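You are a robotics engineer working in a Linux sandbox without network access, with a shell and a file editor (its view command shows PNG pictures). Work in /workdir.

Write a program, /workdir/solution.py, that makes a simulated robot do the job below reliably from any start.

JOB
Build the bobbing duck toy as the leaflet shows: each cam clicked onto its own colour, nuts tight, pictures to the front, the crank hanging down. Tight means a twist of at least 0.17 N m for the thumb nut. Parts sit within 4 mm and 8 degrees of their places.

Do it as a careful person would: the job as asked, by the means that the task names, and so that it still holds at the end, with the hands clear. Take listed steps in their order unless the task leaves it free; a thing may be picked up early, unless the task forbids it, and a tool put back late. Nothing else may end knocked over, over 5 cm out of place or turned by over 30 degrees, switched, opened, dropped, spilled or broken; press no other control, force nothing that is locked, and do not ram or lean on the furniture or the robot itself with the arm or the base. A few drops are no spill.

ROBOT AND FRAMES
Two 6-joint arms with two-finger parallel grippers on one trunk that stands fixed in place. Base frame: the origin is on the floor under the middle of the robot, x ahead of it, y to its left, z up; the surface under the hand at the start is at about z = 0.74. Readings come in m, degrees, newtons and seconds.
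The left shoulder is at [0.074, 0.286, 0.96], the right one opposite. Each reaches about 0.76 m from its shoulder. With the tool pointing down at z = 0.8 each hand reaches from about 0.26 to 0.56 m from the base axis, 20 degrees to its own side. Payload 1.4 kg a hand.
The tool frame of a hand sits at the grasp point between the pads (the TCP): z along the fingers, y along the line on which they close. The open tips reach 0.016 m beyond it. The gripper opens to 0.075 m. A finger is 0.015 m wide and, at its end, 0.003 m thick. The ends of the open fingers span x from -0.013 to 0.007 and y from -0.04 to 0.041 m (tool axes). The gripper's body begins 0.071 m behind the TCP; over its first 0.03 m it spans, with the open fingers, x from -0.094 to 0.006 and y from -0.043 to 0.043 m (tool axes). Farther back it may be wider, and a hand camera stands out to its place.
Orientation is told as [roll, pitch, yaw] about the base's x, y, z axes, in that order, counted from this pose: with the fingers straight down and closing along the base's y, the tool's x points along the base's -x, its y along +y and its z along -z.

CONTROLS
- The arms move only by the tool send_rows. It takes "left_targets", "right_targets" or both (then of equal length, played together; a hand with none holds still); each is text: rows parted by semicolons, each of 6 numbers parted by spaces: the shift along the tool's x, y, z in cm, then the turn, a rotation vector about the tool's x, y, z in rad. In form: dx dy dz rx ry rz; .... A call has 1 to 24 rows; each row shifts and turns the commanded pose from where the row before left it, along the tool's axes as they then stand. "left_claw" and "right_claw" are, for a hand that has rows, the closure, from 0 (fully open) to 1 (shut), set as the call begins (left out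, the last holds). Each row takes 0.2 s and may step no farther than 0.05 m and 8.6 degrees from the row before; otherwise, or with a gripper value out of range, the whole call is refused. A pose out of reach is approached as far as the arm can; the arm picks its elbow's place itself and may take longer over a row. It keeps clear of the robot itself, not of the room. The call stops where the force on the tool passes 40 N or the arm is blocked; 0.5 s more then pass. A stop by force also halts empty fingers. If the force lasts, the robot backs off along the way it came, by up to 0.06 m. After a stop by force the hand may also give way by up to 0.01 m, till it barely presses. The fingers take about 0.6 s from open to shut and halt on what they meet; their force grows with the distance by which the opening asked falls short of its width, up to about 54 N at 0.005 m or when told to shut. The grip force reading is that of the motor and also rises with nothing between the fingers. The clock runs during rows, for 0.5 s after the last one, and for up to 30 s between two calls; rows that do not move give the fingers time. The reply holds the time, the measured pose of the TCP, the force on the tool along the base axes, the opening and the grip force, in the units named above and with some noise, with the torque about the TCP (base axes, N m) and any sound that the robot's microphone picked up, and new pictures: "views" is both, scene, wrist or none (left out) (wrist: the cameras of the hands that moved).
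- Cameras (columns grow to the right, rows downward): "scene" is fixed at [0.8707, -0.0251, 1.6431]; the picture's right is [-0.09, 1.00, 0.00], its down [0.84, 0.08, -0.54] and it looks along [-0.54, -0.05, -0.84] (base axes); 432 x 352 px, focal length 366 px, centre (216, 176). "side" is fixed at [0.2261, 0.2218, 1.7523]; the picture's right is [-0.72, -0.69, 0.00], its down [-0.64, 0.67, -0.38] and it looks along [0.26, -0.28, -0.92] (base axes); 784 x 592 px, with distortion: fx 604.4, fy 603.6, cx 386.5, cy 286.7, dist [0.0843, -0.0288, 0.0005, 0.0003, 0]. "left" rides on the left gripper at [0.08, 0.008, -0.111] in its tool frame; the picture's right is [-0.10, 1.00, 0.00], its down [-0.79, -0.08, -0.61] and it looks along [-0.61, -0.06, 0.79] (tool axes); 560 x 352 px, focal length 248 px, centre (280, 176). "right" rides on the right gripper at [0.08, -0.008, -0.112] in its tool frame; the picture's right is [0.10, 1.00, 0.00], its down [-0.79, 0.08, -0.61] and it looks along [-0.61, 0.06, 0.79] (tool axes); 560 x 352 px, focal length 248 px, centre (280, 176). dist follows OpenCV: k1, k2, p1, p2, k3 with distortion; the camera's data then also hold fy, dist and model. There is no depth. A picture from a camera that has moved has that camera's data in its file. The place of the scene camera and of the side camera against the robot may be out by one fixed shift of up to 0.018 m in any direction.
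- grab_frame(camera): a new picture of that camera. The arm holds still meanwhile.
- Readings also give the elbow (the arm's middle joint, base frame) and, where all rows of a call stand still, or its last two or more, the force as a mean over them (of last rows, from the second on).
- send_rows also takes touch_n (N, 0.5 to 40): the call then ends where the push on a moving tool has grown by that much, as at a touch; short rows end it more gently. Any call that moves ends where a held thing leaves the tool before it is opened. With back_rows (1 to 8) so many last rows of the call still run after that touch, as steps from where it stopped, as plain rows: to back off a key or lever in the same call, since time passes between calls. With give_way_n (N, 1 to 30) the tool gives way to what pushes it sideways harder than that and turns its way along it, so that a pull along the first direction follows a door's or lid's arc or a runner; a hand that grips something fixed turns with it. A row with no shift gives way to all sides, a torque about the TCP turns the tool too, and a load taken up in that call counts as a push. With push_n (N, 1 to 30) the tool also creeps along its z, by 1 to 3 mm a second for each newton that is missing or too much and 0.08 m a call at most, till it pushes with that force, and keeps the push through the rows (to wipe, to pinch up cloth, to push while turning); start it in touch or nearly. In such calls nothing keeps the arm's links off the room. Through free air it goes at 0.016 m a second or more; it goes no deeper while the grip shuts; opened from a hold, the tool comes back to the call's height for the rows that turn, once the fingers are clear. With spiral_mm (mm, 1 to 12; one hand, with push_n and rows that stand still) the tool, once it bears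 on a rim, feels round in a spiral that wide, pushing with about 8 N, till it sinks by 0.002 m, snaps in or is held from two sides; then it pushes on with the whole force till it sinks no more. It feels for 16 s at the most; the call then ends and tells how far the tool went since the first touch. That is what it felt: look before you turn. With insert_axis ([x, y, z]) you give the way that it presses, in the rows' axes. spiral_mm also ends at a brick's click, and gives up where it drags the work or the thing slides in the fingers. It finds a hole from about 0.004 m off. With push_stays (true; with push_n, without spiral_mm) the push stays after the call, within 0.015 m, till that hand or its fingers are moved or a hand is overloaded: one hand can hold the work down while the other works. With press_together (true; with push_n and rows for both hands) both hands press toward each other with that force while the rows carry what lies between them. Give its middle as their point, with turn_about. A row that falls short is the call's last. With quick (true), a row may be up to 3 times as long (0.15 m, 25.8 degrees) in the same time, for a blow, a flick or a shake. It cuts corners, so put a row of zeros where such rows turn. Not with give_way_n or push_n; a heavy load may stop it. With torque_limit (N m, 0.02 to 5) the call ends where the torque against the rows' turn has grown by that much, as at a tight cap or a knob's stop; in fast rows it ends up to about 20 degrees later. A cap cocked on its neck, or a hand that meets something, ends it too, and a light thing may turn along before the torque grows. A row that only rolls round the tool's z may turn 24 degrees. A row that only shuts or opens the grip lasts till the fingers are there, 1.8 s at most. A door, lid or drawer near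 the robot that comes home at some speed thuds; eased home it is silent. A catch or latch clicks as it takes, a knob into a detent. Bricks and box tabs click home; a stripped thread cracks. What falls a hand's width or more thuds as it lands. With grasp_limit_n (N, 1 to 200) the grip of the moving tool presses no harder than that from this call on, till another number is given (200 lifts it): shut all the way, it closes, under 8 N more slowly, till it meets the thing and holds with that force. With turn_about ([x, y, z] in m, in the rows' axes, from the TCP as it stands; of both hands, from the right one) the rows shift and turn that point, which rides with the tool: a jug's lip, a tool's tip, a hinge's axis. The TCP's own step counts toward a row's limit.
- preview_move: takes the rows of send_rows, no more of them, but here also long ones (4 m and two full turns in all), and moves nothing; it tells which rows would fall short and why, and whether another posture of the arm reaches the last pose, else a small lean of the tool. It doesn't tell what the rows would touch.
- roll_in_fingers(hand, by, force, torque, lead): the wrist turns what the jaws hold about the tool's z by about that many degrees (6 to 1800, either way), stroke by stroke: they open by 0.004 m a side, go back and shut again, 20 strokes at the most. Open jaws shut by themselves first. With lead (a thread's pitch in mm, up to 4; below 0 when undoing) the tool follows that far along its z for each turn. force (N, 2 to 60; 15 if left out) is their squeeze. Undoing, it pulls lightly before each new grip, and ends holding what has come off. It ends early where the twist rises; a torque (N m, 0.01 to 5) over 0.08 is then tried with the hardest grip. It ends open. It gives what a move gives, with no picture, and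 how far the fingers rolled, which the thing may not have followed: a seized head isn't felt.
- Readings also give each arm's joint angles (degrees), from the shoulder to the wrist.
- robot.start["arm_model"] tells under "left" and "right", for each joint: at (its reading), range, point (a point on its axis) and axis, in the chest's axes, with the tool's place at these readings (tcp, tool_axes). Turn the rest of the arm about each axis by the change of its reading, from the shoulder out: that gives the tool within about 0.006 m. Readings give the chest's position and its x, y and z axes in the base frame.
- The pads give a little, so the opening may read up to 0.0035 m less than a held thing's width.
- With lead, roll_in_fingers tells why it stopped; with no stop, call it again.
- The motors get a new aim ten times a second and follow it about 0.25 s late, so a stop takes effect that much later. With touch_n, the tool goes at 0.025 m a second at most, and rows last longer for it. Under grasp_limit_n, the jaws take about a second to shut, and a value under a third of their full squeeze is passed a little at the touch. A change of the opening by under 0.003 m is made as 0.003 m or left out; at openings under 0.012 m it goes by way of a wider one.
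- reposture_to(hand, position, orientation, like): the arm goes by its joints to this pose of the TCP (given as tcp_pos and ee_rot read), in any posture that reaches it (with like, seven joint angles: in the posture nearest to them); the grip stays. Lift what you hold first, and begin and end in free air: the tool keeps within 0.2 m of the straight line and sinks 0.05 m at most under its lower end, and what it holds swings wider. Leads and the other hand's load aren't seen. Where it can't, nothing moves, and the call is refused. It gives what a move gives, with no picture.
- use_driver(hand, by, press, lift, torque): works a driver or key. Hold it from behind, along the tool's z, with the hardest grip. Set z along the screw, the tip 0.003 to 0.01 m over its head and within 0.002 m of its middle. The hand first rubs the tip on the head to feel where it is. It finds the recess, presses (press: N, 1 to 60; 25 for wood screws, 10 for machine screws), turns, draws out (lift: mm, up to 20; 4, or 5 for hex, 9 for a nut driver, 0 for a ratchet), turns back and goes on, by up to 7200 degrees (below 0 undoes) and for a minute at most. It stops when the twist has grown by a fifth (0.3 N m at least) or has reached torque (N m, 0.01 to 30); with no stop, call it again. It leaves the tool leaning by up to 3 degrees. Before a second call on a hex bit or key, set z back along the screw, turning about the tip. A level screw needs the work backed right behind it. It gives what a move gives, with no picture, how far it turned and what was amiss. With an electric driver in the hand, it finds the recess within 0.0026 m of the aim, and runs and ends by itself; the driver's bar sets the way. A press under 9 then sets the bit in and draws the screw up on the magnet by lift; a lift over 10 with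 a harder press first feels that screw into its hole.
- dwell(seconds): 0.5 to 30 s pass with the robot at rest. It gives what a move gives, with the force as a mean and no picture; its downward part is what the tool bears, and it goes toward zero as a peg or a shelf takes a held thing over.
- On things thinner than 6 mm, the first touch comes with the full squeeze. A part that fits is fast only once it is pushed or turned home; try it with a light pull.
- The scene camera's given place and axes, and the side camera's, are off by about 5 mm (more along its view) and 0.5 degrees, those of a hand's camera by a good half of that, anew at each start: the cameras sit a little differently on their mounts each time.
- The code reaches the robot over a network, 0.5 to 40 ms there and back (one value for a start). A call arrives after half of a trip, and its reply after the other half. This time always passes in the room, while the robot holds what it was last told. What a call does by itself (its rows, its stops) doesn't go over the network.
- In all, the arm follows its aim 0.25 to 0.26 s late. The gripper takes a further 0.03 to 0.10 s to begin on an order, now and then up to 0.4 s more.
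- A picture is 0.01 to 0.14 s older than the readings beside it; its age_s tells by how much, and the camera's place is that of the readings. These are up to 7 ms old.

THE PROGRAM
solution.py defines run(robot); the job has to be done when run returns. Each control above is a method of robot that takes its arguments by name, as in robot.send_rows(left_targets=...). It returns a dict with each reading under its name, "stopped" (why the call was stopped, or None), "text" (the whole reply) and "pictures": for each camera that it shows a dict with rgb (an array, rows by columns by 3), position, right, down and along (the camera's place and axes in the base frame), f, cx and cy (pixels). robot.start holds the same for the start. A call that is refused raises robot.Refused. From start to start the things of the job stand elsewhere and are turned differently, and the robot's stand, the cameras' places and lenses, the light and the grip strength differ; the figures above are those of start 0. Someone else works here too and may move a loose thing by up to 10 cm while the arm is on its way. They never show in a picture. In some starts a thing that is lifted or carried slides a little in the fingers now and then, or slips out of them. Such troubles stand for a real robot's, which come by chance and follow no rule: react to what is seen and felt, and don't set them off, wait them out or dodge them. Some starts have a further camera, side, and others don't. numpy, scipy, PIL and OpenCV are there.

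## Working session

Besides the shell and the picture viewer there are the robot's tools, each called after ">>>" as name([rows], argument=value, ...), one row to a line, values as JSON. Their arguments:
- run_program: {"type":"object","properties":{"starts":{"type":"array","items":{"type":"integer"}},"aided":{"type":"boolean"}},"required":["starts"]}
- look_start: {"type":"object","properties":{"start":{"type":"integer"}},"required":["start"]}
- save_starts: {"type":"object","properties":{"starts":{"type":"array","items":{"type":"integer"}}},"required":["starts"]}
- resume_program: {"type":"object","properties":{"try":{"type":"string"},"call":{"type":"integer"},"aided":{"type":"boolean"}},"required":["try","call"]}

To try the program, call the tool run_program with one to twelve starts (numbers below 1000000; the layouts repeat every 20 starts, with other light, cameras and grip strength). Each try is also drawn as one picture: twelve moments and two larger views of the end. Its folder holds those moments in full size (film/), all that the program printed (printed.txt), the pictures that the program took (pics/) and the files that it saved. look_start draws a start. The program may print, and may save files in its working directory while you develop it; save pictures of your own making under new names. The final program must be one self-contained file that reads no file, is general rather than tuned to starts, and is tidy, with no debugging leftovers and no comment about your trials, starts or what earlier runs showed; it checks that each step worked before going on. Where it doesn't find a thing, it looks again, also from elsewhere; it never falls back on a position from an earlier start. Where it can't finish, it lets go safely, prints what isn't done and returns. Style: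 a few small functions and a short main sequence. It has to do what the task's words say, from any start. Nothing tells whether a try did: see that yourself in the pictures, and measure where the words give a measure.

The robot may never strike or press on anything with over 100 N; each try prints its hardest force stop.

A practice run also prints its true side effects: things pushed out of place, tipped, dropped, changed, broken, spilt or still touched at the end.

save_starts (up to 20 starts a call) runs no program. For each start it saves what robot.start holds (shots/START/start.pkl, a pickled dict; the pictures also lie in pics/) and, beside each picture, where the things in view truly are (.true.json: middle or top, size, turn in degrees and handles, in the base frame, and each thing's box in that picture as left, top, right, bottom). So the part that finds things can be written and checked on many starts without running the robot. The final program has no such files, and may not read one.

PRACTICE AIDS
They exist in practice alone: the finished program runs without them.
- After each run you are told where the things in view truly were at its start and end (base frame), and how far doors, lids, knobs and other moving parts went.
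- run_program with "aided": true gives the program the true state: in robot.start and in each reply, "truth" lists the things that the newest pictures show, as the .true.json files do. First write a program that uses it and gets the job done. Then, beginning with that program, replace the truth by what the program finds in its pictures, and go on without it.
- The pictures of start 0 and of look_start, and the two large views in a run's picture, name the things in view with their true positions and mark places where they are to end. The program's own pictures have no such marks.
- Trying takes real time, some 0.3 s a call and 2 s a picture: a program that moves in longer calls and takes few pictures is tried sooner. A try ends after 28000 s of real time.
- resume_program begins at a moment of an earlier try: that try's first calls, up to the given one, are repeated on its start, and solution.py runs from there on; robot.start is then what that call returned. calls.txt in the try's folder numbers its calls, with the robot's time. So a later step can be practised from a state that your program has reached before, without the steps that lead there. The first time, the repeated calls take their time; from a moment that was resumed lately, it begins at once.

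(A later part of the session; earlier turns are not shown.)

>>> run_program(starts=[140,141,142,144,145,146,147,149,150,153,157,159])

```text
start 140: the program ran to its end; ended at 1580 s after 899 calls; force stops 0; side effects: none; picture: runs/053_start140/film.png
truly, at the start (base frame, m): side cheek middle [0.534, 0.26, 0.792], turned -90.0 degrees; side cheek middle [0.534, 0.16, 0.792], turned -90.0 degrees; crankshaft middle [0.529, -0.061, 0.778], turned -90.0 degrees; pond deck middle [0.274, -0.06, 0.757], turned -90.0 degrees; push rod middle [0.534, -0.27, 0.789], turned -90.0 degrees; rod duck middle [0.374, -0.259, 0.765], turned -90.0 degrees; push rod middle [0.534, -0.33, 0.789], turned -90.0 degrees; rod duck middle [0.368, -0.314, 0.765], turned 160.0 degrees; push rod middle [0.534, -0.39, 0.789], turned -90.0 degrees; rod duck middle [0.374, -0.403, 0.765], turned -90.0 degrees; teal wave crest middle [0.399, 0.23, 0.767], turned -90.0 degrees; blue wave crest middle [0.464, 0.23, 0.772], turned -90.0 degrees; bulrush middle [0.329, 0.275, 0.793], turned -90.0 degrees; bulrush middle [0.329, 0.145, 0.793], turned -90.0 degrees; card frog middle [0.329, 0.21, 0.774], turned -90.0 degrees; red cam middle [0.459, -0.395, 0.765], turned -90.0 degrees
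truly, at the end (base frame, m): side cheek middle [0.409, 0.04, 0.795], turned -180.0 degrees; side cheek middle [0.41, -0.16, 0.795], turned -180.0 degrees; crankshaft middle [0.409, -0.076, 0.792], turned -90.0 degrees; pond deck middle [0.409, -0.06, 0.845], turned -90.0 degrees; push rod middle [0.41, -0.015, 0.866], turned -90.0 degrees; rod duck middle [0.411, -0.104, 0.897], turned -89.0 degrees; push rod middle [0.409, -0.06, 0.858], turned -90.0 degrees; rod duck middle [0.412, -0.014, 0.908], turned -90.0 degrees; push rod middle [0.41, -0.105, 0.855], turned -89.0 degrees; rod duck middle [0.408, -0.06, 0.9], turned -89.0 degrees; teal wave crest middle [0.39, -0.06, 0.856], turned -90.0 degrees; blue wave crest middle [0.428, -0.059, 0.861], turned -90.0 degrees; bulrush middle [0.361, 0.011, 0.796], turned -90.0 degrees; bulrush middle [0.362, -0.133, 0.796], turned -90.0 degrees; card frog middle [0.361, -0.061, 0.777], turned -90.0 degrees; red cam middle [0.409, -0.016, 0.811], turned 91.0 degrees
The toy is built.

start 141: the program ran to its end; ended at 1778 s after 987 calls; force stops 0; side effects: none; picture: runs/053_start141/film.png
truly, at the start (base frame, m): side cheek middle [0.534, 0.36, 0.792], turned -90.0 degrees; side cheek middle [0.534, 0.26, 0.792], turned -90.0 degrees; crankshaft middle [0.529, 0.039, 0.778], turned -90.0 degrees; pond deck middle [0.274, 0.04, 0.757], turned -90.0 degrees; push rod middle [0.534, -0.17, 0.789], turned -90.0 degrees; rod duck middle [0.368, -0.175, 0.765], turned -112.0 degrees; push rod middle [0.534, -0.23, 0.789], turned -90.0 degrees; rod duck middle [0.391, -0.231, 0.765], turned 156.0 degrees; push rod middle [0.534, -0.29, 0.789], turned -90.0 degrees; rod duck middle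 [0.36, -0.292, 0.765], turned 6.0 degrees; teal wave crest middle [0.399, 0.33, 0.767], turned -90.0 degrees; blue wave crest middle [0.464, 0.33, 0.772], turned -90.0 degrees; bulrush middle [0.329, 0.375, 0.793], turned -90.0 degrees; bulrush middle [0.329, 0.245, 0.793], turned -90.0 degrees; card frog middle [0.329, 0.31, 0.774], turned -90.0 degrees; red cam middle [0.459, -0.295, 0.765], turned -90.0 degrees
truly, at the end (base frame, m): side cheek middle [0.408, 0.142, 0.795], turned -180.0 degrees; side cheek middle [0.409, -0.059, 0.795], turned -180.0 degrees; crankshaft middle [0.409, 0.025, 0.792], turned -90.0 degrees; pond deck middle [0.408, 0.042, 0.845], turned -90.0 degrees; push rod middle [0.409, 0.087, 0.866], turned -90.0 degrees; rod duck middle [0.41, -0.002, 0.897], turned -90.0 degrees; push rod middle [0.408, 0.042, 0.858], turned -90.0 degrees; rod duck middle [0.411, 0.088, 0.908], turned -90.0 degrees; push rod middle [0.409, -0.003, 0.855], turned -90.0 degrees; rod duck middle [0.41, 0.042, 0.9], turned -90.0 degrees; teal wave crest middle [0.389, 0.042, 0.856], turned -90.0 degrees; blue wave crest middle [0.427, 0.043, 0.861], turned -90.0 degrees; bulrush middle [0.36, 0.113, 0.796], turned -90.0 degrees; bulrush middle [0.361, -0.031, 0.796], turned -90.0 degrees; card frog middle [0.36, 0.041, 0.777], turned -90.0 degrees; red cam middle [0.409, 0.086, 0.811], turned 90.0 degrees
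The toy is built.

start 142: the program ran to its end; ended at 1643 s after 938 calls; force stops 0; side effects: none; picture: runs/053_start142/film.png
truly, at the start (base frame, m): side cheek middle [0.534, 0.31, 0.792], turned -90.0 degrees; side cheek middle [0.534, 0.21, 0.792], turned -90.0 degrees; crankshaft middle [0.529, -0.011, 0.778], turned -90.0 degrees; pond deck middle [0.274, -0.01, 0.757], turned -90.0 degrees; push rod middle [0.534, -0.22, 0.789], turned -90.0 degrees; rod duck middle [0.374, -0.209, 0.765], turned -90.0 degrees; push rod middle [0.534, -0.28, 0.789], turned -90.0 degrees; rod duck middle [0.38, -0.272, 0.765], turned -108.0 degrees; push rod middle [0.534, -0.34, 0.789], turned -90.0 degrees; rod duck middle [0.374, -0.353, 0.765], turned -90.0 degrees; teal wave crest middle [0.399, 0.28, 0.767], turned -90.0 degrees; blue wave crest middle [0.464, 0.28, 0.772], turned -90.0 degrees; bulrush middle [0.329, 0.325, 0.793], turned -90.0 degrees; bulrush middle [0.329, 0.195, 0.793], turned -90.0 degrees; card frog middle [0.329, 0.26, 0.774], turned -90.0 degrees; red cam middle [0.459, -0.345, 0.765], turned -90.0 degrees
truly, at the end (base frame, m): side cheek middle [0.406, 0.089, 0.795], turned -179.0 degrees; side cheek middle [0.409, -0.111, 0.795], turned -179.0 degrees; crankshaft middle [0.408, -0.027, 0.792], turned -89.0 degrees; pond deck middle [0.407, -0.011, 0.845], turned -89.0 degrees; push rod middle [0.407, 0.034, 0.866], turned -89.0 degrees; rod duck middle [0.41, 0.035, 0.908], turned -89.0 degrees; push rod middle [0.408, -0.011, 0.858], turned -89.0 degrees; rod duck middle [0.41, -0.01, 0.9], turned -89.0 degrees; push rod middle [0.408, -0.056, 0.855], turned -89.0 degrees; rod duck middle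 [0.409, -0.055, 0.897], turned -89.0 degrees; teal wave crest middle [0.388, -0.011, 0.856], turned -89.0 degrees; blue wave crest middle [0.426, -0.01, 0.861], turned -89.0 degrees; bulrush middle [0.358, 0.06, 0.796], turned -89.0 degrees; bulrush middle [0.361, -0.083, 0.796], turned -89.0 degrees; card frog middle [0.36, -0.011, 0.777], turned -89.0 degrees; red cam middle [0.407, 0.034, 0.811], turned -89.0 degrees
The toy is built.

start 144: the program ran to its end; ended at 1682 s after 910 calls; force stops 0; side effects: none; picture: runs/053_start144/film.png
truly, at the start (base frame, m): side cheek middle [0.484, 0.26, 0.792], turned -90.0 degrees; side cheek middle [0.484, 0.16, 0.792], turned -90.0 degrees; crankshaft middle [0.479, -0.061, 0.778], turned -90.0 degrees; pond deck middle [0.224, -0.06, 0.757], turned -90.0 degrees; push rod middle [0.484, -0.27, 0.789], turned -90.0 degrees; rod duck middle [0.324, -0.259, 0.765], turned -90.0 degrees; push rod middle [0.484, -0.33, 0.789], turned -90.0 degrees; rod duck middle [0.304, -0.331, 0.765], turned -90.0 degrees; push rod middle [0.484, -0.39, 0.789], turned -90.0 degrees; rod duck middle [0.324, -0.403, 0.765], turned -90.0 degrees; teal wave crest middle [0.349, 0.23, 0.767], turned -90.0 degrees; blue wave crest middle [0.414, 0.23, 0.772], turned -90.0 degrees; bulrush middle [0.279, 0.275, 0.793], turned -90.0 degrees; bulrush middle [0.279, 0.145, 0.793], turned -90.0 degrees; card frog middle [0.279, 0.21, 0.774], turned -90.0 degrees; red cam middle [0.409, -0.395, 0.765], turned -90.0 degrees
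truly, at the end (base frame, m): side cheek middle [0.36, 0.041, 0.795], turned 180.0 degrees; side cheek middle [0.36, -0.159, 0.795], turned 180.0 degrees; crankshaft middle [0.36, -0.074, 0.792], turned -90.0 degrees; pond deck middle [0.36, -0.059, 0.845], turned -90.0 degrees; push rod middle [0.361, -0.014, 0.866], turned 0.0 degrees; rod duck middle [0.362, -0.103, 0.897], turned -90.0 degrees; push rod middle [0.36, -0.059, 0.858], turned -90.0 degrees; rod duck middle [0.363, -0.013, 0.908], turned -89.0 degrees; push rod middle [0.36, -0.103, 0.855], turned 0.0 degrees; rod duck middle [0.361, -0.058, 0.9], turned -90.0 degrees; teal wave crest middle [0.341, -0.059, 0.856], turned -90.0 degrees; blue wave crest middle [0.378, -0.058, 0.861], turned -90.0 degrees; bulrush middle [0.312, 0.012, 0.796], turned -91.0 degrees; bulrush middle [0.312, -0.131, 0.796], turned -89.0 degrees; card frog middle [0.312, -0.059, 0.777], turned -90.0 degrees; red cam middle [0.359, -0.013, 0.811], turned 90.0 degrees
The toy is built.

start 145: the program ran to its end; ended at 1659 s after 919 calls; force stops 0; side effects: none; picture: runs/053_start145/film.png
truly, at the start (base frame, m): side cheek middle [0.484, 0.26, 0.792], turned -90.0 degrees; side cheek middle [0.484, 0.16, 0.792], turned -90.0 degrees; crankshaft middle [0.479, -0.061, 0.778], turned -90.0 degrees; pond deck middle [0.224, -0.06, 0.757], turned -90.0 degrees; push rod middle [0.484, -0.27, 0.789], turned -90.0 degrees; rod duck middle [0.324, -0.259, 0.765], turned -90.0 degrees; push rod middle [0.484, -0.33, 0.789], turned -90.0 degrees; rod duck middle [0.313, -0.318, 0.765], turned 20.0 degrees; push rod middle [0.484, -0.39, 0.789], turned -90.0 degrees; rod duck middle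 [0.324, -0.403, 0.765], turned -90.0 degrees; teal wave crest middle [0.349, 0.23, 0.767], turned -90.0 degrees; blue wave crest middle [0.414, 0.23, 0.772], turned -90.0 degrees; bulrush middle [0.279, 0.275, 0.793], turned -90.0 degrees; bulrush middle [0.279, 0.145, 0.793], turned -90.0 degrees; card frog middle [0.279, 0.21, 0.774], turned -90.0 degrees; red cam middle [0.409, -0.395, 0.765], turned -90.0 degrees
truly, at the end (base frame, m): side cheek middle [0.357, 0.041, 0.795], turned -179.0 degrees; side cheek middle [0.362, -0.159, 0.795], turned -179.0 degrees; crankshaft middle [0.36, -0.074, 0.792], turned -89.0 degrees; pond deck middle [0.359, -0.058, 0.845], turned -89.0 degrees; push rod middle [0.357, -0.013, 0.866], turned 1.0 degrees; rod duck middle [0.363, -0.058, 0.9], turned -89.0 degrees; push rod middle [0.36, -0.059, 0.858], turned 1.0 degrees; rod duck middle [0.363, -0.103, 0.897], turned -89.0 degrees; push rod middle [0.361, -0.104, 0.855], turned 1.0 degrees; rod duck middle [0.357, -0.012, 0.908], turned -89.0 degrees; teal wave crest middle [0.34, -0.059, 0.856], turned -89.0 degrees; blue wave crest middle [0.378, -0.057, 0.861], turned -89.0 degrees; bulrush middle [0.31, 0.013, 0.796], turned -89.0 degrees; bulrush middle [0.313, -0.132, 0.796], turned -89.0 degrees; card frog middle [0.312, -0.06, 0.777], turned -89.0 degrees; red cam middle [0.359, -0.014, 0.811], turned 91.0 degrees
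The toy is built.

start 146: the program ran to its end; ended at 1807 s after 1031 calls; force stops 0; side effects: none; picture: runs/053_start146/film.png
truly, at the start (base frame, m): side cheek middle [0.534, 0.26, 0.792], turned -90.0 degrees; side cheek middle [0.534, 0.16, 0.792], turned -90.0 degrees; crankshaft middle [0.529, -0.061, 0.778], turned -90.0 degrees; pond deck middle [0.274, -0.06, 0.757], turned -90.0 degrees; push rod middle [0.534, -0.27, 0.789], turned -90.0 degrees; rod duck middle [0.374, -0.259, 0.765], turned -90.0 degrees; push rod middle [0.534, -0.33, 0.789], turned -90.0 degrees; rod duck middle [0.354, -0.331, 0.765], turned -90.0 degrees; push rod middle [0.534, -0.39, 0.789], turned -90.0 degrees; rod duck middle [0.374, -0.403, 0.765], turned -90.0 degrees; teal wave crest middle [0.399, 0.23, 0.767], turned -90.0 degrees; blue wave crest middle [0.464, 0.23, 0.772], turned -90.0 degrees; bulrush middle [0.329, 0.275, 0.793], turned -90.0 degrees; bulrush middle [0.329, 0.145, 0.793], turned -90.0 degrees; card frog middle [0.329, 0.21, 0.774], turned -90.0 degrees; red cam middle [0.459, -0.395, 0.765], turned -90.0 degrees
truly, at the end (base frame, m): side cheek middle [0.409, 0.04, 0.795], turned -179.0 degrees; side cheek middle [0.411, -0.159, 0.795], turned -179.0 degrees; crankshaft middle [0.411, -0.075, 0.792], turned -89.0 degrees; pond deck middle [0.409, -0.059, 0.845], turned -89.0 degrees; push rod middle [0.408, -0.014, 0.866], turned 1.0 degrees; rod duck middle [0.413, -0.103, 0.897], turned -89.0 degrees; push rod middle [0.409, -0.059, 0.858], turned 1.0 degrees; rod duck middle [0.407, -0.013, 0.908], turned -89.0 degrees; push rod middle [0.411, -0.104, 0.855], turned 1.0 degrees; rod duck middle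 [0.41, -0.058, 0.9], turned -89.0 degrees; teal wave crest middle [0.39, -0.059, 0.856], turned -89.0 degrees; blue wave crest middle [0.428, -0.058, 0.861], turned -89.0 degrees; bulrush middle [0.361, 0.011, 0.796], turned -89.0 degrees; bulrush middle [0.363, -0.132, 0.796], turned -89.0 degrees; card frog middle [0.362, -0.06, 0.777], turned -89.0 degrees; red cam middle [0.41, -0.014, 0.811], turned 91.0 degrees
The toy is built.

start 147: the program ran to its end; ended at 1718 s after 947 calls; force stops 0; side effects: none; picture: runs/053_start147/film.png
truly, at the start (base frame, m): side cheek middle [0.484, 0.21, 0.792], turned -90.0 degrees; side cheek middle [0.484, 0.11, 0.792], turned -90.0 degrees; crankshaft middle [0.479, -0.111, 0.778], turned -90.0 degrees; pond deck middle [0.224, -0.11, 0.757], turned -90.0 degrees; push rod middle [0.484, -0.32, 0.789], turned -90.0 degrees; rod duck middle [0.309, -0.3, 0.765], turned -67.0 degrees; push rod middle [0.484, -0.38, 0.789], turned -90.0 degrees; rod duck middle [0.332, -0.368, 0.765], turned -90.0 degrees; push rod middle [0.484, -0.44, 0.789], turned -90.0 degrees; rod duck middle [0.324, -0.453, 0.765], turned -90.0 degrees; teal wave crest middle [0.349, 0.18, 0.767], turned -90.0 degrees; blue wave crest middle [0.414, 0.18, 0.772], turned -90.0 degrees; bulrush middle [0.279, 0.225, 0.793], turned -90.0 degrees; bulrush middle [0.279, 0.095, 0.793], turned -90.0 degrees; card frog middle [0.279, 0.16, 0.774], turned -90.0 degrees; red cam middle [0.409, -0.445, 0.765], turned -90.0 degrees
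truly, at the end (base frame, m): side cheek middle [0.357, -0.01, 0.795], turned -180.0 degrees; side cheek middle [0.358, -0.21, 0.795], turned 0.0 degrees; crankshaft middle [0.357, -0.126, 0.792], turned -90.0 degrees; pond deck middle [0.357, -0.109, 0.845], turned -90.0 degrees; push rod middle [0.357, -0.064, 0.866], turned 0.0 degrees; rod duck middle [0.359, -0.107, 0.9], turned -90.0 degrees; push rod middle [0.357, -0.109, 0.858], turned -90.0 degrees; rod duck middle [0.359, -0.063, 0.908], turned -90.0 degrees; push rod middle [0.358, -0.154, 0.855], turned 0.0 degrees; rod duck middle [0.36, -0.153, 0.897], turned -90.0 degrees; teal wave crest middle [0.338, -0.109, 0.856], turned -90.0 degrees; blue wave crest middle [0.376, -0.108, 0.861], turned -90.0 degrees; bulrush middle [0.309, -0.038, 0.796], turned -90.0 degrees; bulrush middle [0.309, -0.182, 0.796], turned -90.0 degrees; card frog middle [0.309, -0.11, 0.777], turned -90.0 degrees; red cam middle [0.357, -0.065, 0.811], turned 90.0 degrees
The toy is built.

start 149: the program ran to its end; ended at 1746 s after 947 calls; force stops 0; side effects: none; picture: runs/053_start149/film.png
truly, at the start (base frame, m): side cheek middle [0.484, 0.31, 0.792], turned -90.0 degrees; side cheek middle [0.484, 0.21, 0.792], turned -90.0 degrees; crankshaft middle [0.479, -0.01, 0.778], turned -90.0 degrees; pond deck middle [0.224, -0.01, 0.757], turned -90.0 degrees; push rod middle [0.484, -0.22, 0.789], turned -90.0 degrees; rod duck middle [0.324, -0.209, 0.765], turned -90.0 degrees; push rod middle [0.484, -0.28, 0.789], turned -90.0 degrees; rod duck middle [0.304, -0.281, 0.765], turned -90.0 degrees; push rod middle [0.484, -0.34, 0.789], turned -90.0 degrees; rod duck middle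 [0.324, -0.353, 0.765], turned -90.0 degrees; teal wave crest middle [0.349, 0.28, 0.767], turned -90.0 degrees; blue wave crest middle [0.414, 0.28, 0.772], turned -90.0 degrees; bulrush middle [0.279, 0.325, 0.793], turned -90.0 degrees; bulrush middle [0.279, 0.195, 0.793], turned -90.0 degrees; card frog middle [0.279, 0.26, 0.774], turned -90.0 degrees; red cam middle [0.409, -0.345, 0.765], turned -90.0 degrees
truly, at the end (base frame, m): side cheek middle [0.357, 0.092, 0.795], turned -179.0 degrees; side cheek middle [0.36, -0.109, 0.795], turned -179.0 degrees; crankshaft middle [0.359, -0.025, 0.792], turned -89.0 degrees; pond deck middle [0.357, -0.008, 0.845], turned -89.0 degrees; push rod middle [0.358, 0.037, 0.866], turned 1.0 degrees; rod duck middle [0.361, -0.051, 0.897], turned -87.0 degrees; push rod middle [0.358, -0.008, 0.858], turned 1.0 degrees; rod duck middle [0.36, 0.038, 0.908], turned -89.0 degrees; push rod middle [0.358, -0.052, 0.855], turned 1.0 degrees; rod duck middle [0.36, -0.007, 0.9], turned -89.0 degrees; teal wave crest middle [0.338, -0.007, 0.856], turned -89.0 degrees; blue wave crest middle [0.376, -0.007, 0.861], turned -89.0 degrees; bulrush middle [0.309, 0.063, 0.796], turned -88.0 degrees; bulrush middle [0.311, -0.081, 0.796], turned -89.0 degrees; card frog middle [0.31, -0.009, 0.777], turned -89.0 degrees; red cam middle [0.358, 0.036, 0.811], turned 91.0 degrees
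The toy is built.

start 150: the program ran to its end; ended at 1784 s after 1032 calls; force stops 0; side effects: none; picture: runs/053_start150/film.png
truly, at the start (base frame, m): side cheek middle [0.584, 0.26, 0.792], turned -90.0 degrees; side cheek middle [0.584, 0.16, 0.792], turned -90.0 degrees; crankshaft middle [0.579, -0.061, 0.778], turned -90.0 degrees; pond deck middle [0.324, -0.06, 0.757], turned -90.0 degrees; push rod middle [0.584, -0.27, 0.789], turned -90.0 degrees; rod duck middle [0.427, -0.246, 0.765], turned 71.0 degrees; push rod middle [0.584, -0.33, 0.789], turned -90.0 degrees; rod duck middle [0.426, -0.313, 0.765], turned 103.0 degrees; push rod middle [0.584, -0.39, 0.789], turned -90.0 degrees; rod duck middle [0.424, -0.403, 0.765], turned -90.0 degrees; teal wave crest middle [0.449, 0.23, 0.767], turned -90.0 degrees; blue wave crest middle [0.514, 0.23, 0.772], turned -90.0 degrees; bulrush middle [0.379, 0.275, 0.793], turned -90.0 degrees; bulrush middle [0.379, 0.145, 0.793], turned -90.0 degrees; card frog middle [0.379, 0.21, 0.774], turned -90.0 degrees; red cam middle [0.509, -0.395, 0.765], turned -90.0 degrees
truly, at the end (base frame, m): side cheek middle [0.462, 0.039, 0.795], turned -180.0 degrees; side cheek middle [0.463, -0.161, 0.795], turned -180.0 degrees; crankshaft middle [0.463, -0.077, 0.792], turned -90.0 degrees; pond deck middle [0.461, -0.061, 0.845], turned -90.0 degrees; push rod middle [0.461, -0.016, 0.866], turned -90.0 degrees; rod duck middle [0.461, -0.105, 0.897], turned -90.0 degrees; push rod middle [0.461, -0.061, 0.858], turned -90.0 degrees; rod duck middle [0.459, -0.06, 0.9], turned -90.0 degrees; push rod middle [0.461, -0.106, 0.855], turned -90.0 degrees; rod duck middle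 [0.461, -0.015, 0.908], turned -89.0 degrees; teal wave crest middle [0.443, -0.061, 0.856], turned -90.0 degrees; blue wave crest middle [0.48, -0.06, 0.861], turned -90.0 degrees; bulrush middle [0.414, 0.011, 0.796], turned -90.0 degrees; bulrush middle [0.414, -0.134, 0.796], turned -90.0 degrees; card frog middle [0.414, -0.062, 0.777], turned -90.0 degrees; red cam middle [0.462, -0.017, 0.811], turned 91.0 degrees
The toy is built.

start 153: the program ran to its end; ended at 1641 s after 907 calls; force stops 0; side effects: none; picture: runs/053_start153/film.png
truly, at the start (base frame, m): side cheek middle [0.534, 0.31, 0.792], turned -90.0 degrees; side cheek middle [0.534, 0.21, 0.792], turned -90.0 degrees; crankshaft middle [0.529, -0.011, 0.778], turned -90.0 degrees; pond deck middle [0.274, -0.01, 0.757], turned -90.0 degrees; push rod middle [0.534, -0.22, 0.789], turned -90.0 degrees; rod duck middle [0.374, -0.209, 0.765], turned -90.0 degrees; push rod middle [0.534, -0.28, 0.789], turned -90.0 degrees; rod duck middle [0.338, -0.298, 0.765], turned -134.0 degrees; push rod middle [0.534, -0.34, 0.789], turned -90.0 degrees; rod duck middle [0.374, -0.353, 0.765], turned -90.0 degrees; teal wave crest middle [0.399, 0.28, 0.767], turned -90.0 degrees; blue wave crest middle [0.464, 0.28, 0.772], turned -90.0 degrees; bulrush middle [0.329, 0.325, 0.793], turned -90.0 degrees; bulrush middle [0.329, 0.195, 0.793], turned -90.0 degrees; card frog middle [0.329, 0.26, 0.774], turned -90.0 degrees; red cam middle [0.459, -0.345, 0.765], turned -90.0 degrees
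truly, at the end (base frame, m): side cheek middle [0.407, 0.09, 0.795], turned -179.0 degrees; side cheek middle [0.41, -0.11, 0.795], turned -179.0 degrees; crankshaft middle [0.409, -0.026, 0.792], turned -89.0 degrees; pond deck middle [0.409, -0.009, 0.845], turned -89.0 degrees; push rod middle [0.409, 0.035, 0.866], turned -89.0 degrees; rod duck middle [0.411, -0.008, 0.9], turned -89.0 degrees; push rod middle [0.409, -0.01, 0.858], turned 1.0 degrees; rod duck middle [0.411, 0.037, 0.908], turned -89.0 degrees; push rod middle [0.41, -0.055, 0.855], turned 1.0 degrees; rod duck middle [0.412, -0.053, 0.897], turned -89.0 degrees; teal wave crest middle [0.39, -0.01, 0.856], turned -89.0 degrees; blue wave crest middle [0.427, -0.009, 0.861], turned -89.0 degrees; bulrush middle [0.362, -0.082, 0.796], turned -89.0 degrees; card frog middle [0.361, -0.01, 0.777], turned -89.0 degrees; red cam middle [0.408, 0.034, 0.811], turned 91.0 degrees; green cam middle [0.408, -0.011, 0.805], turned -89.0 degrees
The toy is built.

start 157: the program ran to its end; ended at 1728 s after 988 calls; force stops 0; side effects: none; picture: runs/053_start157/film.png
truly, at the start (base frame, m): side cheek middle [0.484, 0.31, 0.792], turned -90.0 degrees; side cheek middle [0.484, 0.21, 0.792], turned -90.0 degrees; crankshaft middle [0.479, -0.01, 0.778], turned -90.0 degrees; pond deck middle [0.224, -0.01, 0.757], turned -90.0 degrees; push rod middle [0.484, -0.22, 0.789], turned -90.0 degrees; rod duck middle [0.324, -0.209, 0.765], turned -90.0 degrees; push rod middle [0.484, -0.28, 0.789], turned -90.0 degrees; rod duck middle [0.324, -0.293, 0.765], turned -13.0 degrees; push rod middle [0.484, -0.34, 0.789], turned -90.0 degrees; rod duck middle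 [0.324, -0.353, 0.765], turned -90.0 degrees; teal wave crest middle [0.349, 0.28, 0.767], turned -90.0 degrees; blue wave crest middle [0.414, 0.28, 0.772], turned -90.0 degrees; bulrush middle [0.279, 0.325, 0.793], turned -90.0 degrees; bulrush middle [0.279, 0.195, 0.793], turned -90.0 degrees; card frog middle [0.279, 0.26, 0.774], turned -90.0 degrees; red cam middle [0.409, -0.345, 0.765], turned -90.0 degrees
truly, at the end (base frame, m): side cheek middle [0.359, 0.09, 0.795], turned -179.0 degrees; side cheek middle [0.362, -0.11, 0.795], turned -179.0 degrees; crankshaft middle [0.36, -0.025, 0.792], turned -89.0 degrees; pond deck middle [0.36, -0.01, 0.845], turned -89.0 degrees; push rod middle [0.36, 0.035, 0.866], turned 1.0 degrees; rod duck middle [0.362, -0.009, 0.9], turned -89.0 degrees; push rod middle [0.36, -0.01, 0.858], turned 1.0 degrees; rod duck middle [0.362, -0.054, 0.897], turned -89.0 degrees; push rod middle [0.361, -0.055, 0.855], turned 1.0 degrees; rod duck middle [0.361, 0.036, 0.908], turned -89.0 degrees; teal wave crest middle [0.341, -0.01, 0.856], turned -89.0 degrees; blue wave crest middle [0.379, -0.009, 0.861], turned -89.0 degrees; bulrush middle [0.311, 0.062, 0.796], turned -89.0 degrees; bulrush middle [0.313, -0.082, 0.796], turned -89.0 degrees; card frog middle [0.312, -0.01, 0.777], turned -89.0 degrees; red cam middle [0.359, 0.035, 0.811], turned 91.0 degrees
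The toy is built.

start 159: the program ran to its end; ended at 1762 s after 957 calls; force stops 0; side effects: none; picture: runs/053_start159/film.png
truly, at the start (base frame, m): side cheek middle [0.484, 0.26, 0.792], turned -90.0 degrees; side cheek middle [0.484, 0.16, 0.792], turned -90.0 degrees; crankshaft middle [0.479, -0.061, 0.778], turned -90.0 degrees; pond deck middle [0.224, -0.06, 0.757], turned -90.0 degrees; push rod middle [0.484, -0.27, 0.789], turned -90.0 degrees; rod duck middle [0.312, -0.26, 0.765], turned -42.0 degrees; push rod middle [0.484, -0.33, 0.789], turned -90.0 degrees; rod duck middle [0.33, -0.325, 0.765], turned -168.0 degrees; push rod middle [0.484, -0.39, 0.789], turned -90.0 degrees; rod duck middle [0.324, -0.403, 0.765], turned -90.0 degrees; teal wave crest middle [0.349, 0.23, 0.767], turned -90.0 degrees; blue wave crest middle [0.414, 0.23, 0.772], turned -90.0 degrees; bulrush middle [0.279, 0.275, 0.793], turned -90.0 degrees; bulrush middle [0.279, 0.145, 0.793], turned -90.0 degrees; card frog middle [0.279, 0.21, 0.774], turned -90.0 degrees; red cam middle [0.409, -0.395, 0.765], turned -90.0 degrees
truly, at the end (base frame, m): side cheek middle [0.356, 0.041, 0.795], turned -179.0 degrees; side cheek middle [0.36, -0.159, 0.795], turned -179.0 degrees; crankshaft middle [0.358, -0.075, 0.792], turned -89.0 degrees; pond deck middle [0.357, -0.058, 0.845], turned -89.0 degrees; push rod middle [0.357, -0.014, 0.866], turned 1.0 degrees; rod duck middle [0.359, -0.013, 0.908], turned -89.0 degrees; push rod middle [0.356, -0.058, 0.858], turned 1.0 degrees; rod duck middle [0.356, -0.057, 0.9], turned -90.0 degrees; push rod middle [0.358, -0.104, 0.855], turned 1.0 degrees; rod duck middle [0.361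, -0.103, 0.897], turned -89.0 degrees; teal wave crest middle [0.338, -0.058, 0.856], turned -89.0 degrees; blue wave crest middle [0.376, -0.058, 0.861], turned -89.0 degrees; bulrush middle [0.308, 0.012, 0.796], turned -89.0 degrees; bulrush middle [0.31, -0.132, 0.796], turned -89.0 degrees; card frog middle [0.309, -0.059, 0.777], turned -89.0 degrees; red cam middle [0.358, -0.014, 0.811], turned 91.0 degrees
The toy is built.
```

```bash
cd /workdir && ls && ls runs | tail -15 && grep -h "TROUBLE\|duck_offset\|set_duck" runs/053_*/log.txt | head -150
```

```text
build.py
dev
exp
pics
runs
shots
solution.py
src
start0
tmp
052_start148
052_start152
052_start156
053_start140
053_start141
053_start142
053_start144
053_start145
053_start146
053_start147
053_start149
053_start150
053_start153
053_start157
053_start159
[870 1530] duck_offset -> red cam's duck 2.3
[872 1534] duck_offset -> green cam's duck 2.5
[874 1537] duck_offset -> blue cam's duck 0.3
[874 1537] set_duck green cam's duck -4.1
[894 1568] duck_offset -> red cam's duck 2.1
[896 1572] duck_offset -> green cam's duck -1.6
[898 1575] duck_offset -> blue cam's duck 0.2
[900 1623] duck_offset -> red cam's duck -4.2
[902 1626] duck_offset -> green cam's duck -3.0
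[904 1629] duck_offset -> blue cam's duck -3.1
[904 1629] set_duck red cam's duck 5.8
[925 1662] duck_offset -> red cam's duck 2.2
[927 1665] duck_offset -> green cam's duck -3.1
[931 1677] duck_offset -> blue cam's duck -3.2
[931 1677] set_duck blue cam's duck 4.8
[954 1717] duck_offset -> red cam's duck 2.1
[956 1720] duck_offset -> green cam's duck -3.2
[958 1724] duck_offset -> blue cam's duck -1.3
[958 1724] set_duck green cam's duck 4.8
[979 1756] duck_offset -> red cam's duck 2.4
[981 1759] duck_offset -> green cam's duck 1.2
[985 1772] duck_offset -> blue cam's duck 0.6
[901 1566] duck_offset -> red cam's duck -3.7
[904 1578] duck_offset -> green cam's duck 1.9
[906 1581] duck_offset -> blue cam's duck 0.0
[906 1581] set_duck red cam's duck 5.3
[932 1622] duck_offset -> red cam's duck 2.3
[935 1634] duck_offset -> green cam's duck 2.0
[937 1637] duck_offset -> blue cam's duck 0.2
[905 1670] duck_offset -> red cam's duck 1.8
[907 1674] duck_offset -> green cam's duck 0.4
[909 1677] duck_offset -> blue cam's duck 0.4
[680 1241] TROUBLE the red cam's duck is not where it was
[864 1569] duck_offset -> red cam's duck -2.3
[866 1573] duck_offset -> green cam's duck -2.8
[868 1576] duck_offset -> blue cam's duck -3.4
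[868 1576] set_duck blue cam's duck 5.0
[890 1609] duck_offset -> red cam's duck -2.4
[892 1612] duck_offset -> green cam's duck -3.1
[894 1615] duck_offset -> blue cam's duck 1.3
[894 1615] set_duck green cam's duck 4.7
[914 1648] duck_offset -> red cam's duck -2.5
[916 1651] duck_offset -> green cam's duck 2.0
[918 1654] duck_offset -> blue cam's duck 1.3
[944 1673] duck_offset -> red cam's duck -2.9
[946 1677] duck_offset -> green cam's duck -2.6
[948 1680] duck_offset -> blue cam's duck -3.0
[948 1680] set_duck blue cam's duck 4.6
[968 1711] duck_offset -> red cam's duck -3.8
[970 1715] duck_offset -> green cam's duck -2.8
[972 1718] duck_offset -> blue cam's duck 1.3
[972 1718] set_duck red cam's duck 5.4
[998 1754] duck_offset -> red cam's duck 0.7
[1000 1758] duck_offset -> green cam's duck -2.8
[1002 1761] duck_offset -> blue cam's duck 1.5
[1002 1761] set_duck green cam's duck 4.4
[1026 1795] duck_offset -> red cam's duck -2.3
[1028 1799] duck_offset -> green cam's duck -0.4
[1030 1802] duck_offset -> blue cam's duck 1.3
[919 1668] duck_offset -> red cam's duck -2.9
[921 1672] duck_offset -> green cam's duck 0.7
[923 1675] duck_offset -> blue cam's duck 0.8
[923 1675] set_duck red cam's duck 4.5
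[942 1707] duck_offset -> red cam's duck 1.0
[944 1710] duck_offset -> green cam's duck 0.8
[946 1713] duck_offset -> blue cam's duck 0.8
[856 1562] duck_offset -> red cam's duck -2.5
[859 1574] duck_offset -> green cam's duck -3.6
[861 1577] duck_offset -> blue cam's duck -3.3
[861 1577] set_duck green cam's duck 5.2
[888 1620] duck_offset -> red cam's duck -2.6
[891 1632] duck_offset -> green cam's duck 0.9
[893 1635] duck_offset -> blue cam's duck -3.2
[893 1635] set_duck blue cam's duck 4.8
[914 1673] duck_offset -> red cam's duck -3.1
[917 1684] duck_offset -> green cam's duck -0.5
[919 1688] duck_offset -> blue cam's duck 0.5
[919 1688] set_duck red cam's duck 4.7
[941 1725] duck_offset -> red cam's duck 1.5
[944 1737] duck_offset -> green cam's duck 1.1
[946 1740] duck_offset -> blue cam's duck 0.7
[979 1693] duck_offset -> red cam's duck -4.2
[981 1697] duck_offset -> green cam's duck -2.4
[983 1700] duck_offset -> blue cam's duck -2.1
[983 1700] set_duck red cam's duck 5.8
[1003 1732] duck_offset -> red cam's duck 2.6
[1005 1736] duck_offset -> green cam's duck -2.1
[1007 1739] duck_offset -> blue cam's duck -1.8
[1007 1739] set_duck red cam's duck -3.9
[1027 1772] duck_offset -> red cam's duck -0.3
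[1029 1776] duck_offset -> green cam's duck -2.3
[1031 1779] duck_offset -> blue cam's duck -2.1
[901 1620] duck_offset -> red cam's duck 2.3
[904 1632] duck_offset -> green cam's duck 1.7
[906 1636] duck_offset -> blue cam's duck 1.3
[951 1652] duck_offset -> red cam's duck 0.8
[954 1664] duck_offset -> green cam's duck -3.4
[956 1667] duck_offset -> blue cam's duck -0.1
[956 1667] set_duck green cam's duck 5.0
[982 1708] duck_offset -> red cam's duck 1.1
[985 1720] duck_offset -> green cam's duck 0.6
[987 1723] duck_offset -> blue cam's duck -0.0
[898 1668] duck_offset -> red cam's duck -3.5
[900 1671] duck_offset -> green cam's duck -1.6
[902 1674] duck_offset -> blue cam's duck -3.1
[902 1674] set_duck red cam's duck 5.1
[928 1712] duck_offset -> red cam's duck 1.6
[930 1715] duck_offset -> green cam's duck -1.8
[932 1718] duck_offset -> blue cam's duck -3.1
[932 1718] set_duck blue cam's duck 4.7
[952 1750] duck_offset -> red cam's duck 1.8
[954 1754] duck_offset -> green cam's duck -1.8
[956 1757] duck_offset -> blue cam's duck 1.8
```

```bash
cd /workdir && wc -l src/*.py && cat build.py && cat src/90_main.py
```

```text
    16 src/00_head.py
   132 src/10_geometry.py
   213 src/20_model.py
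   103 src/30_vision.py
   105 src/31_edges.py
   163 src/32_fit.py
   145 src/35_search.py
   105 src/40_kinematics.py
   231 src/45_hand.py
    59 src/50_planning.py
   322 src/60_bench.py
   160 src/65_plans.py
   183 src/70_handling.py
   168 src/75_fastening.py
   192 src/90_main.py
  2297 total
"""build.py [dev [experiment.py]] -> solution.py"""
import glob,sys
text='\n\n'.join(open(f).read().strip('\n')+'\n' for f in sorted(glob.glob('/workdir/src/*.py')))
if len(sys.argv)>1:
    text+='\n\n'+open('/workdir/dev/hooks.py').read()
    if len(sys.argv)>2 and 'do(' in open(sys.argv[2]).read(): text+='\n\n'+open('/workdir/dev/do.py').read()
    if len(sys.argv)>2: text+='\n\n'+open(sys.argv[2]).read()
compile(text,'solution.py','exec')
open('/workdir/solution.py','w').write(text)
print(len(text.split('\n')),'lines')
# ------------------------------------------------------------- main sequence

SURVEY = [(x, side * y, 0) for side in (-1, 1)
          for x, y in ((-140, 270), (-50, 270), (-140, 170), (-140, 340), (-60, 350), (0, 120), (-100, 20), (10, 0), (60, 270))]
FAILURES = (Trouble, np.linalg.LinAlgError)


def views(bench, points, headings=(0,), leans=(5, 25), offset=(50, 0, 130)):
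    """Views of one point after another, each by the nearer hand that reaches over it."""
    for point, heading in itertools.product(points, headings):
        across = apply(bench.calibration.kit, point)[1]
        for lean, hand in itertools.product(leans, sorted(bench.hands, key=lambda hand: -SIDE[hand.side] * across)):
            tool = pose(point, turn(Z, heading) @ turn(Y, -lean)) @ pose(offset, POINTING_DOWN)
            if hand.leeway(tool) > 0 and hand.allowed(tool, hand.cloud()) and not hand.held:
                bench.come_near(hand, tool)
                yield bench.look(hand)
                break


def close_views(bench, part, headings=(0, 40, -40)):
    return views(bench, [apply(part.pose, part.middle)], headings, (25, 10, 40), (10, 0, 90))


def find(bench, parts):
    """Looks for parts where they were last seen, and then all over the mat."""
    hints = [part.last_seen[:3, 3] * (1, 1, 0) for part in parts if part.last_seen is not None]
    headings = np.roll((-60, 0, 60), -sum(part.losses for part in parts))
    for view in itertools.chain(views(bench, hints, headings), views(bench, SURVEY)):
        for part in sorted(parts, key=lambda part: part.kind == "nut"):
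            if part.pose is None:
                bench.search(view, part)
        if all(part.pose is not None for part in parts):
            return True
    return False


def examine(bench, part):
    """Searches for a loose part anew in a view of its broad side, where its outline tells how it lies."""
    for _ in range(3):
        facing = part.pose[:3, :3] @ part.broad_side
        headings = sorted(range(-90, 91, 15), key=lambda heading: abs(heading) / 200 - abs(facing @ turn(Z, heading) @ X))
        view = next(close_views(bench, part, headings), None)
        if not view or not bench.search(view, part) or abs(facing @ part.pose[:3, :3] @ part.broad_side) > 0.85:
            return


def check_mounted(bench, part, hand=None):
    """Counts a part as mounted if a view bears that out; otherwise it is where it was last seen, or lost.

    The first view is from where the hand is, unless that would see a card edge on.
    """
    part.mounted, astray = True, None
    part.pose = part.pose if part.kind == "nut" else part.home()
    for view in itertools.chain([bench.look(hand)] if hand and part.kind not in CARDS else [], close_views(bench, part)):
        if part.kind == "cam":
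            bench.find_shaft(view, part.parent)
        expected = part.pose
        if bench.confirm(view, part, SLACK.get(part.kind, SETTLED), level(part, DISTURBED)):
            if part.is_home():
                part.pose = part.pose if part.kind in ("shaft", "nut") else expected
                return
            part.pose, astray = expected, part.pose
    part.lose()
    part.pose = astray


def prepare(bench, part):
    """Makes sure how a part lies, or else, as a hand hides it while holding the part, how what it is to sit on leans."""
    if part.parent in bench.parts and part.kind != "cam":
        bench.centre(part.parent)
        if bench.holder(part):
            any(bench.find_in_play(view, part.parent) for view in close_views(bench, part.parent))
    if part.is_loose() and not bench.holder(part):
        examine(bench, part)
    for _ in range(3):
        if part.kind == "deck" and not bench.holder(part) and is_hemmed_in(bench, part):
            draw_out(bench, part)


def recover(bench, part):
    """Finds a lost part, which may after all be in its place."""
    if not find(bench, [part]):
        raise Trouble(f"the {part.name} was not found")
    part.mounted = part.is_home() and (part.tight or part.kind != "cam")


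def mount(bench, part):
    """Takes the next step in getting a part into its place; one that has long been held in vain is put aside."""
    hand = bench.holder(part)
    if hand:
        hand.retries += 1
    if hand and hand.retries > (3 if part.is_loose() else 7):
        set_down(bench, hand)
    elif part.pose is None:
        recover(bench, part)
    elif part.mounted:
        check_mounted(bench, part)
    else:
        carry(bench, part)


def carry(bench, part):
    """Moves a part into its place, or to a spot from which it can be taken there."""
    prepare(bench, part)
    plan = Planner(bench, part).plan()
    hand, place = plan.hand, plan.place
    if not hand.held:
        take(bench, part, plan)
    put(bench, hand, place)
    if plan.last and part.kind == "cam":
        snap_on(bench, hand, place)
    if plan.last and part.kind == "duck":
        straighten(bench, hand, place)
    let_go(bench, hand)
    if plan.last:
        check_mounted(bench, part, hand)
    else:
        part.pose = place.pose() if place.depth else settled(part, part.pose)


def persevere(robot, tries, step, done=lambda: True):
    """Repeats a step, each time from what is known by then, until it is done."""
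    for _ in range(tries):
        try:
            step()
        except (*FAILURES, robot.Refused) as trouble:
            print(f"Trying again: {trouble}.")
        else:
            if done():
                return True
    return False


def get_bearings(bench):
    left, right = bench.hands
    for hand, other in ((left, right), (right, left)):
        bench.park(other)
        bench.find_kit(hand)
    find(bench, [part for part in bench.parts if part.pose is None])


def clear_hands(bench):
    for hand in bench.hands:
        if hand.held:
            (let_go if hand.held.mounted else set_down)(bench, hand)
        bench.park(hand)


def set_down(bench, hand):
    """Lowers what a hand holds onto a free spot of the mat, however it hangs, and lets it go."""
    part, relief = hand.held, bench.relief(hand.held)
    points = apply(hand.tool(), hand.cloud())
    shifts = [np.r_[spot, 1] - np.r_[part.pose[:2, 3], points[:, 2].min()] for spot in relief.free_spots()]
    reached = [shift for shift in shifts if hand.leeway(shifted(hand.tool(), shift)) > 0] or shifts
    target = shifted(hand.tool(), max(reached, key=lambda shift: relief.clearance(points + shift + ROOMY * Z)))
    bench.come_near(hand, target)
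    hand.line(target, 4, touch_n=8)
    let_go(bench, hand)
    part.lose()


def assemble(robot, bench, shaft):
    """Mounts the parts in the leaflet's order; false as soon as one of them will not go."""
    for part in bench.parts:
        if part.kind == "deck":
            persevere(robot, 2, lambda: hang_crank(bench, shaft, 3))
        if not persevere(robot, 16, lambda: mount(bench, part), lambda: part.mounted):
            return False
        if part.kind == "nut" and not persevere(robot, 5, lambda: tighten(bench, part)):
            return False
    return True


def finish(robot, bench, shaft):
    """Hangs the crank down and stands the ducks straight; tells what is left amiss."""
    amiss = [] if persevere(robot, 2, lambda: hang_crank(bench, shaft, 5)) else ["the hanging crank"]
    ducks = [part for part in bench.parts if part.kind == "duck"]
    for _ in range(3):
        present = all(duck.mounted or persevere(robot, 8, lambda: mount(bench, duck), lambda: duck.mounted) for duck in ducks)
        if present and persevere(robot, 1, lambda: true_up(bench, ducks)):
            return amiss
    return amiss + ["the straight stand of the ducks"]


def run(robot):
    bench = Bench(robot)
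    shaft = next(part for part in bench.parts if part.kind == "shaft")
    assembled = persevere(robot, 3, lambda: get_bearings(bench)) and assemble(robot, bench, shaft)
    amiss = finish(robot, bench, shaft) if assembled else ["the hanging crank"]
    persevere(robot, 3, lambda: clear_hands(bench))
    undone = [f"the {part.name}" for part in bench.parts if not part.mounted or part.kind == "nut" and not part.tight]
    print("Not done: " + ", ".join(undone + amiss) if undone or amiss else "The toy is built.")
```

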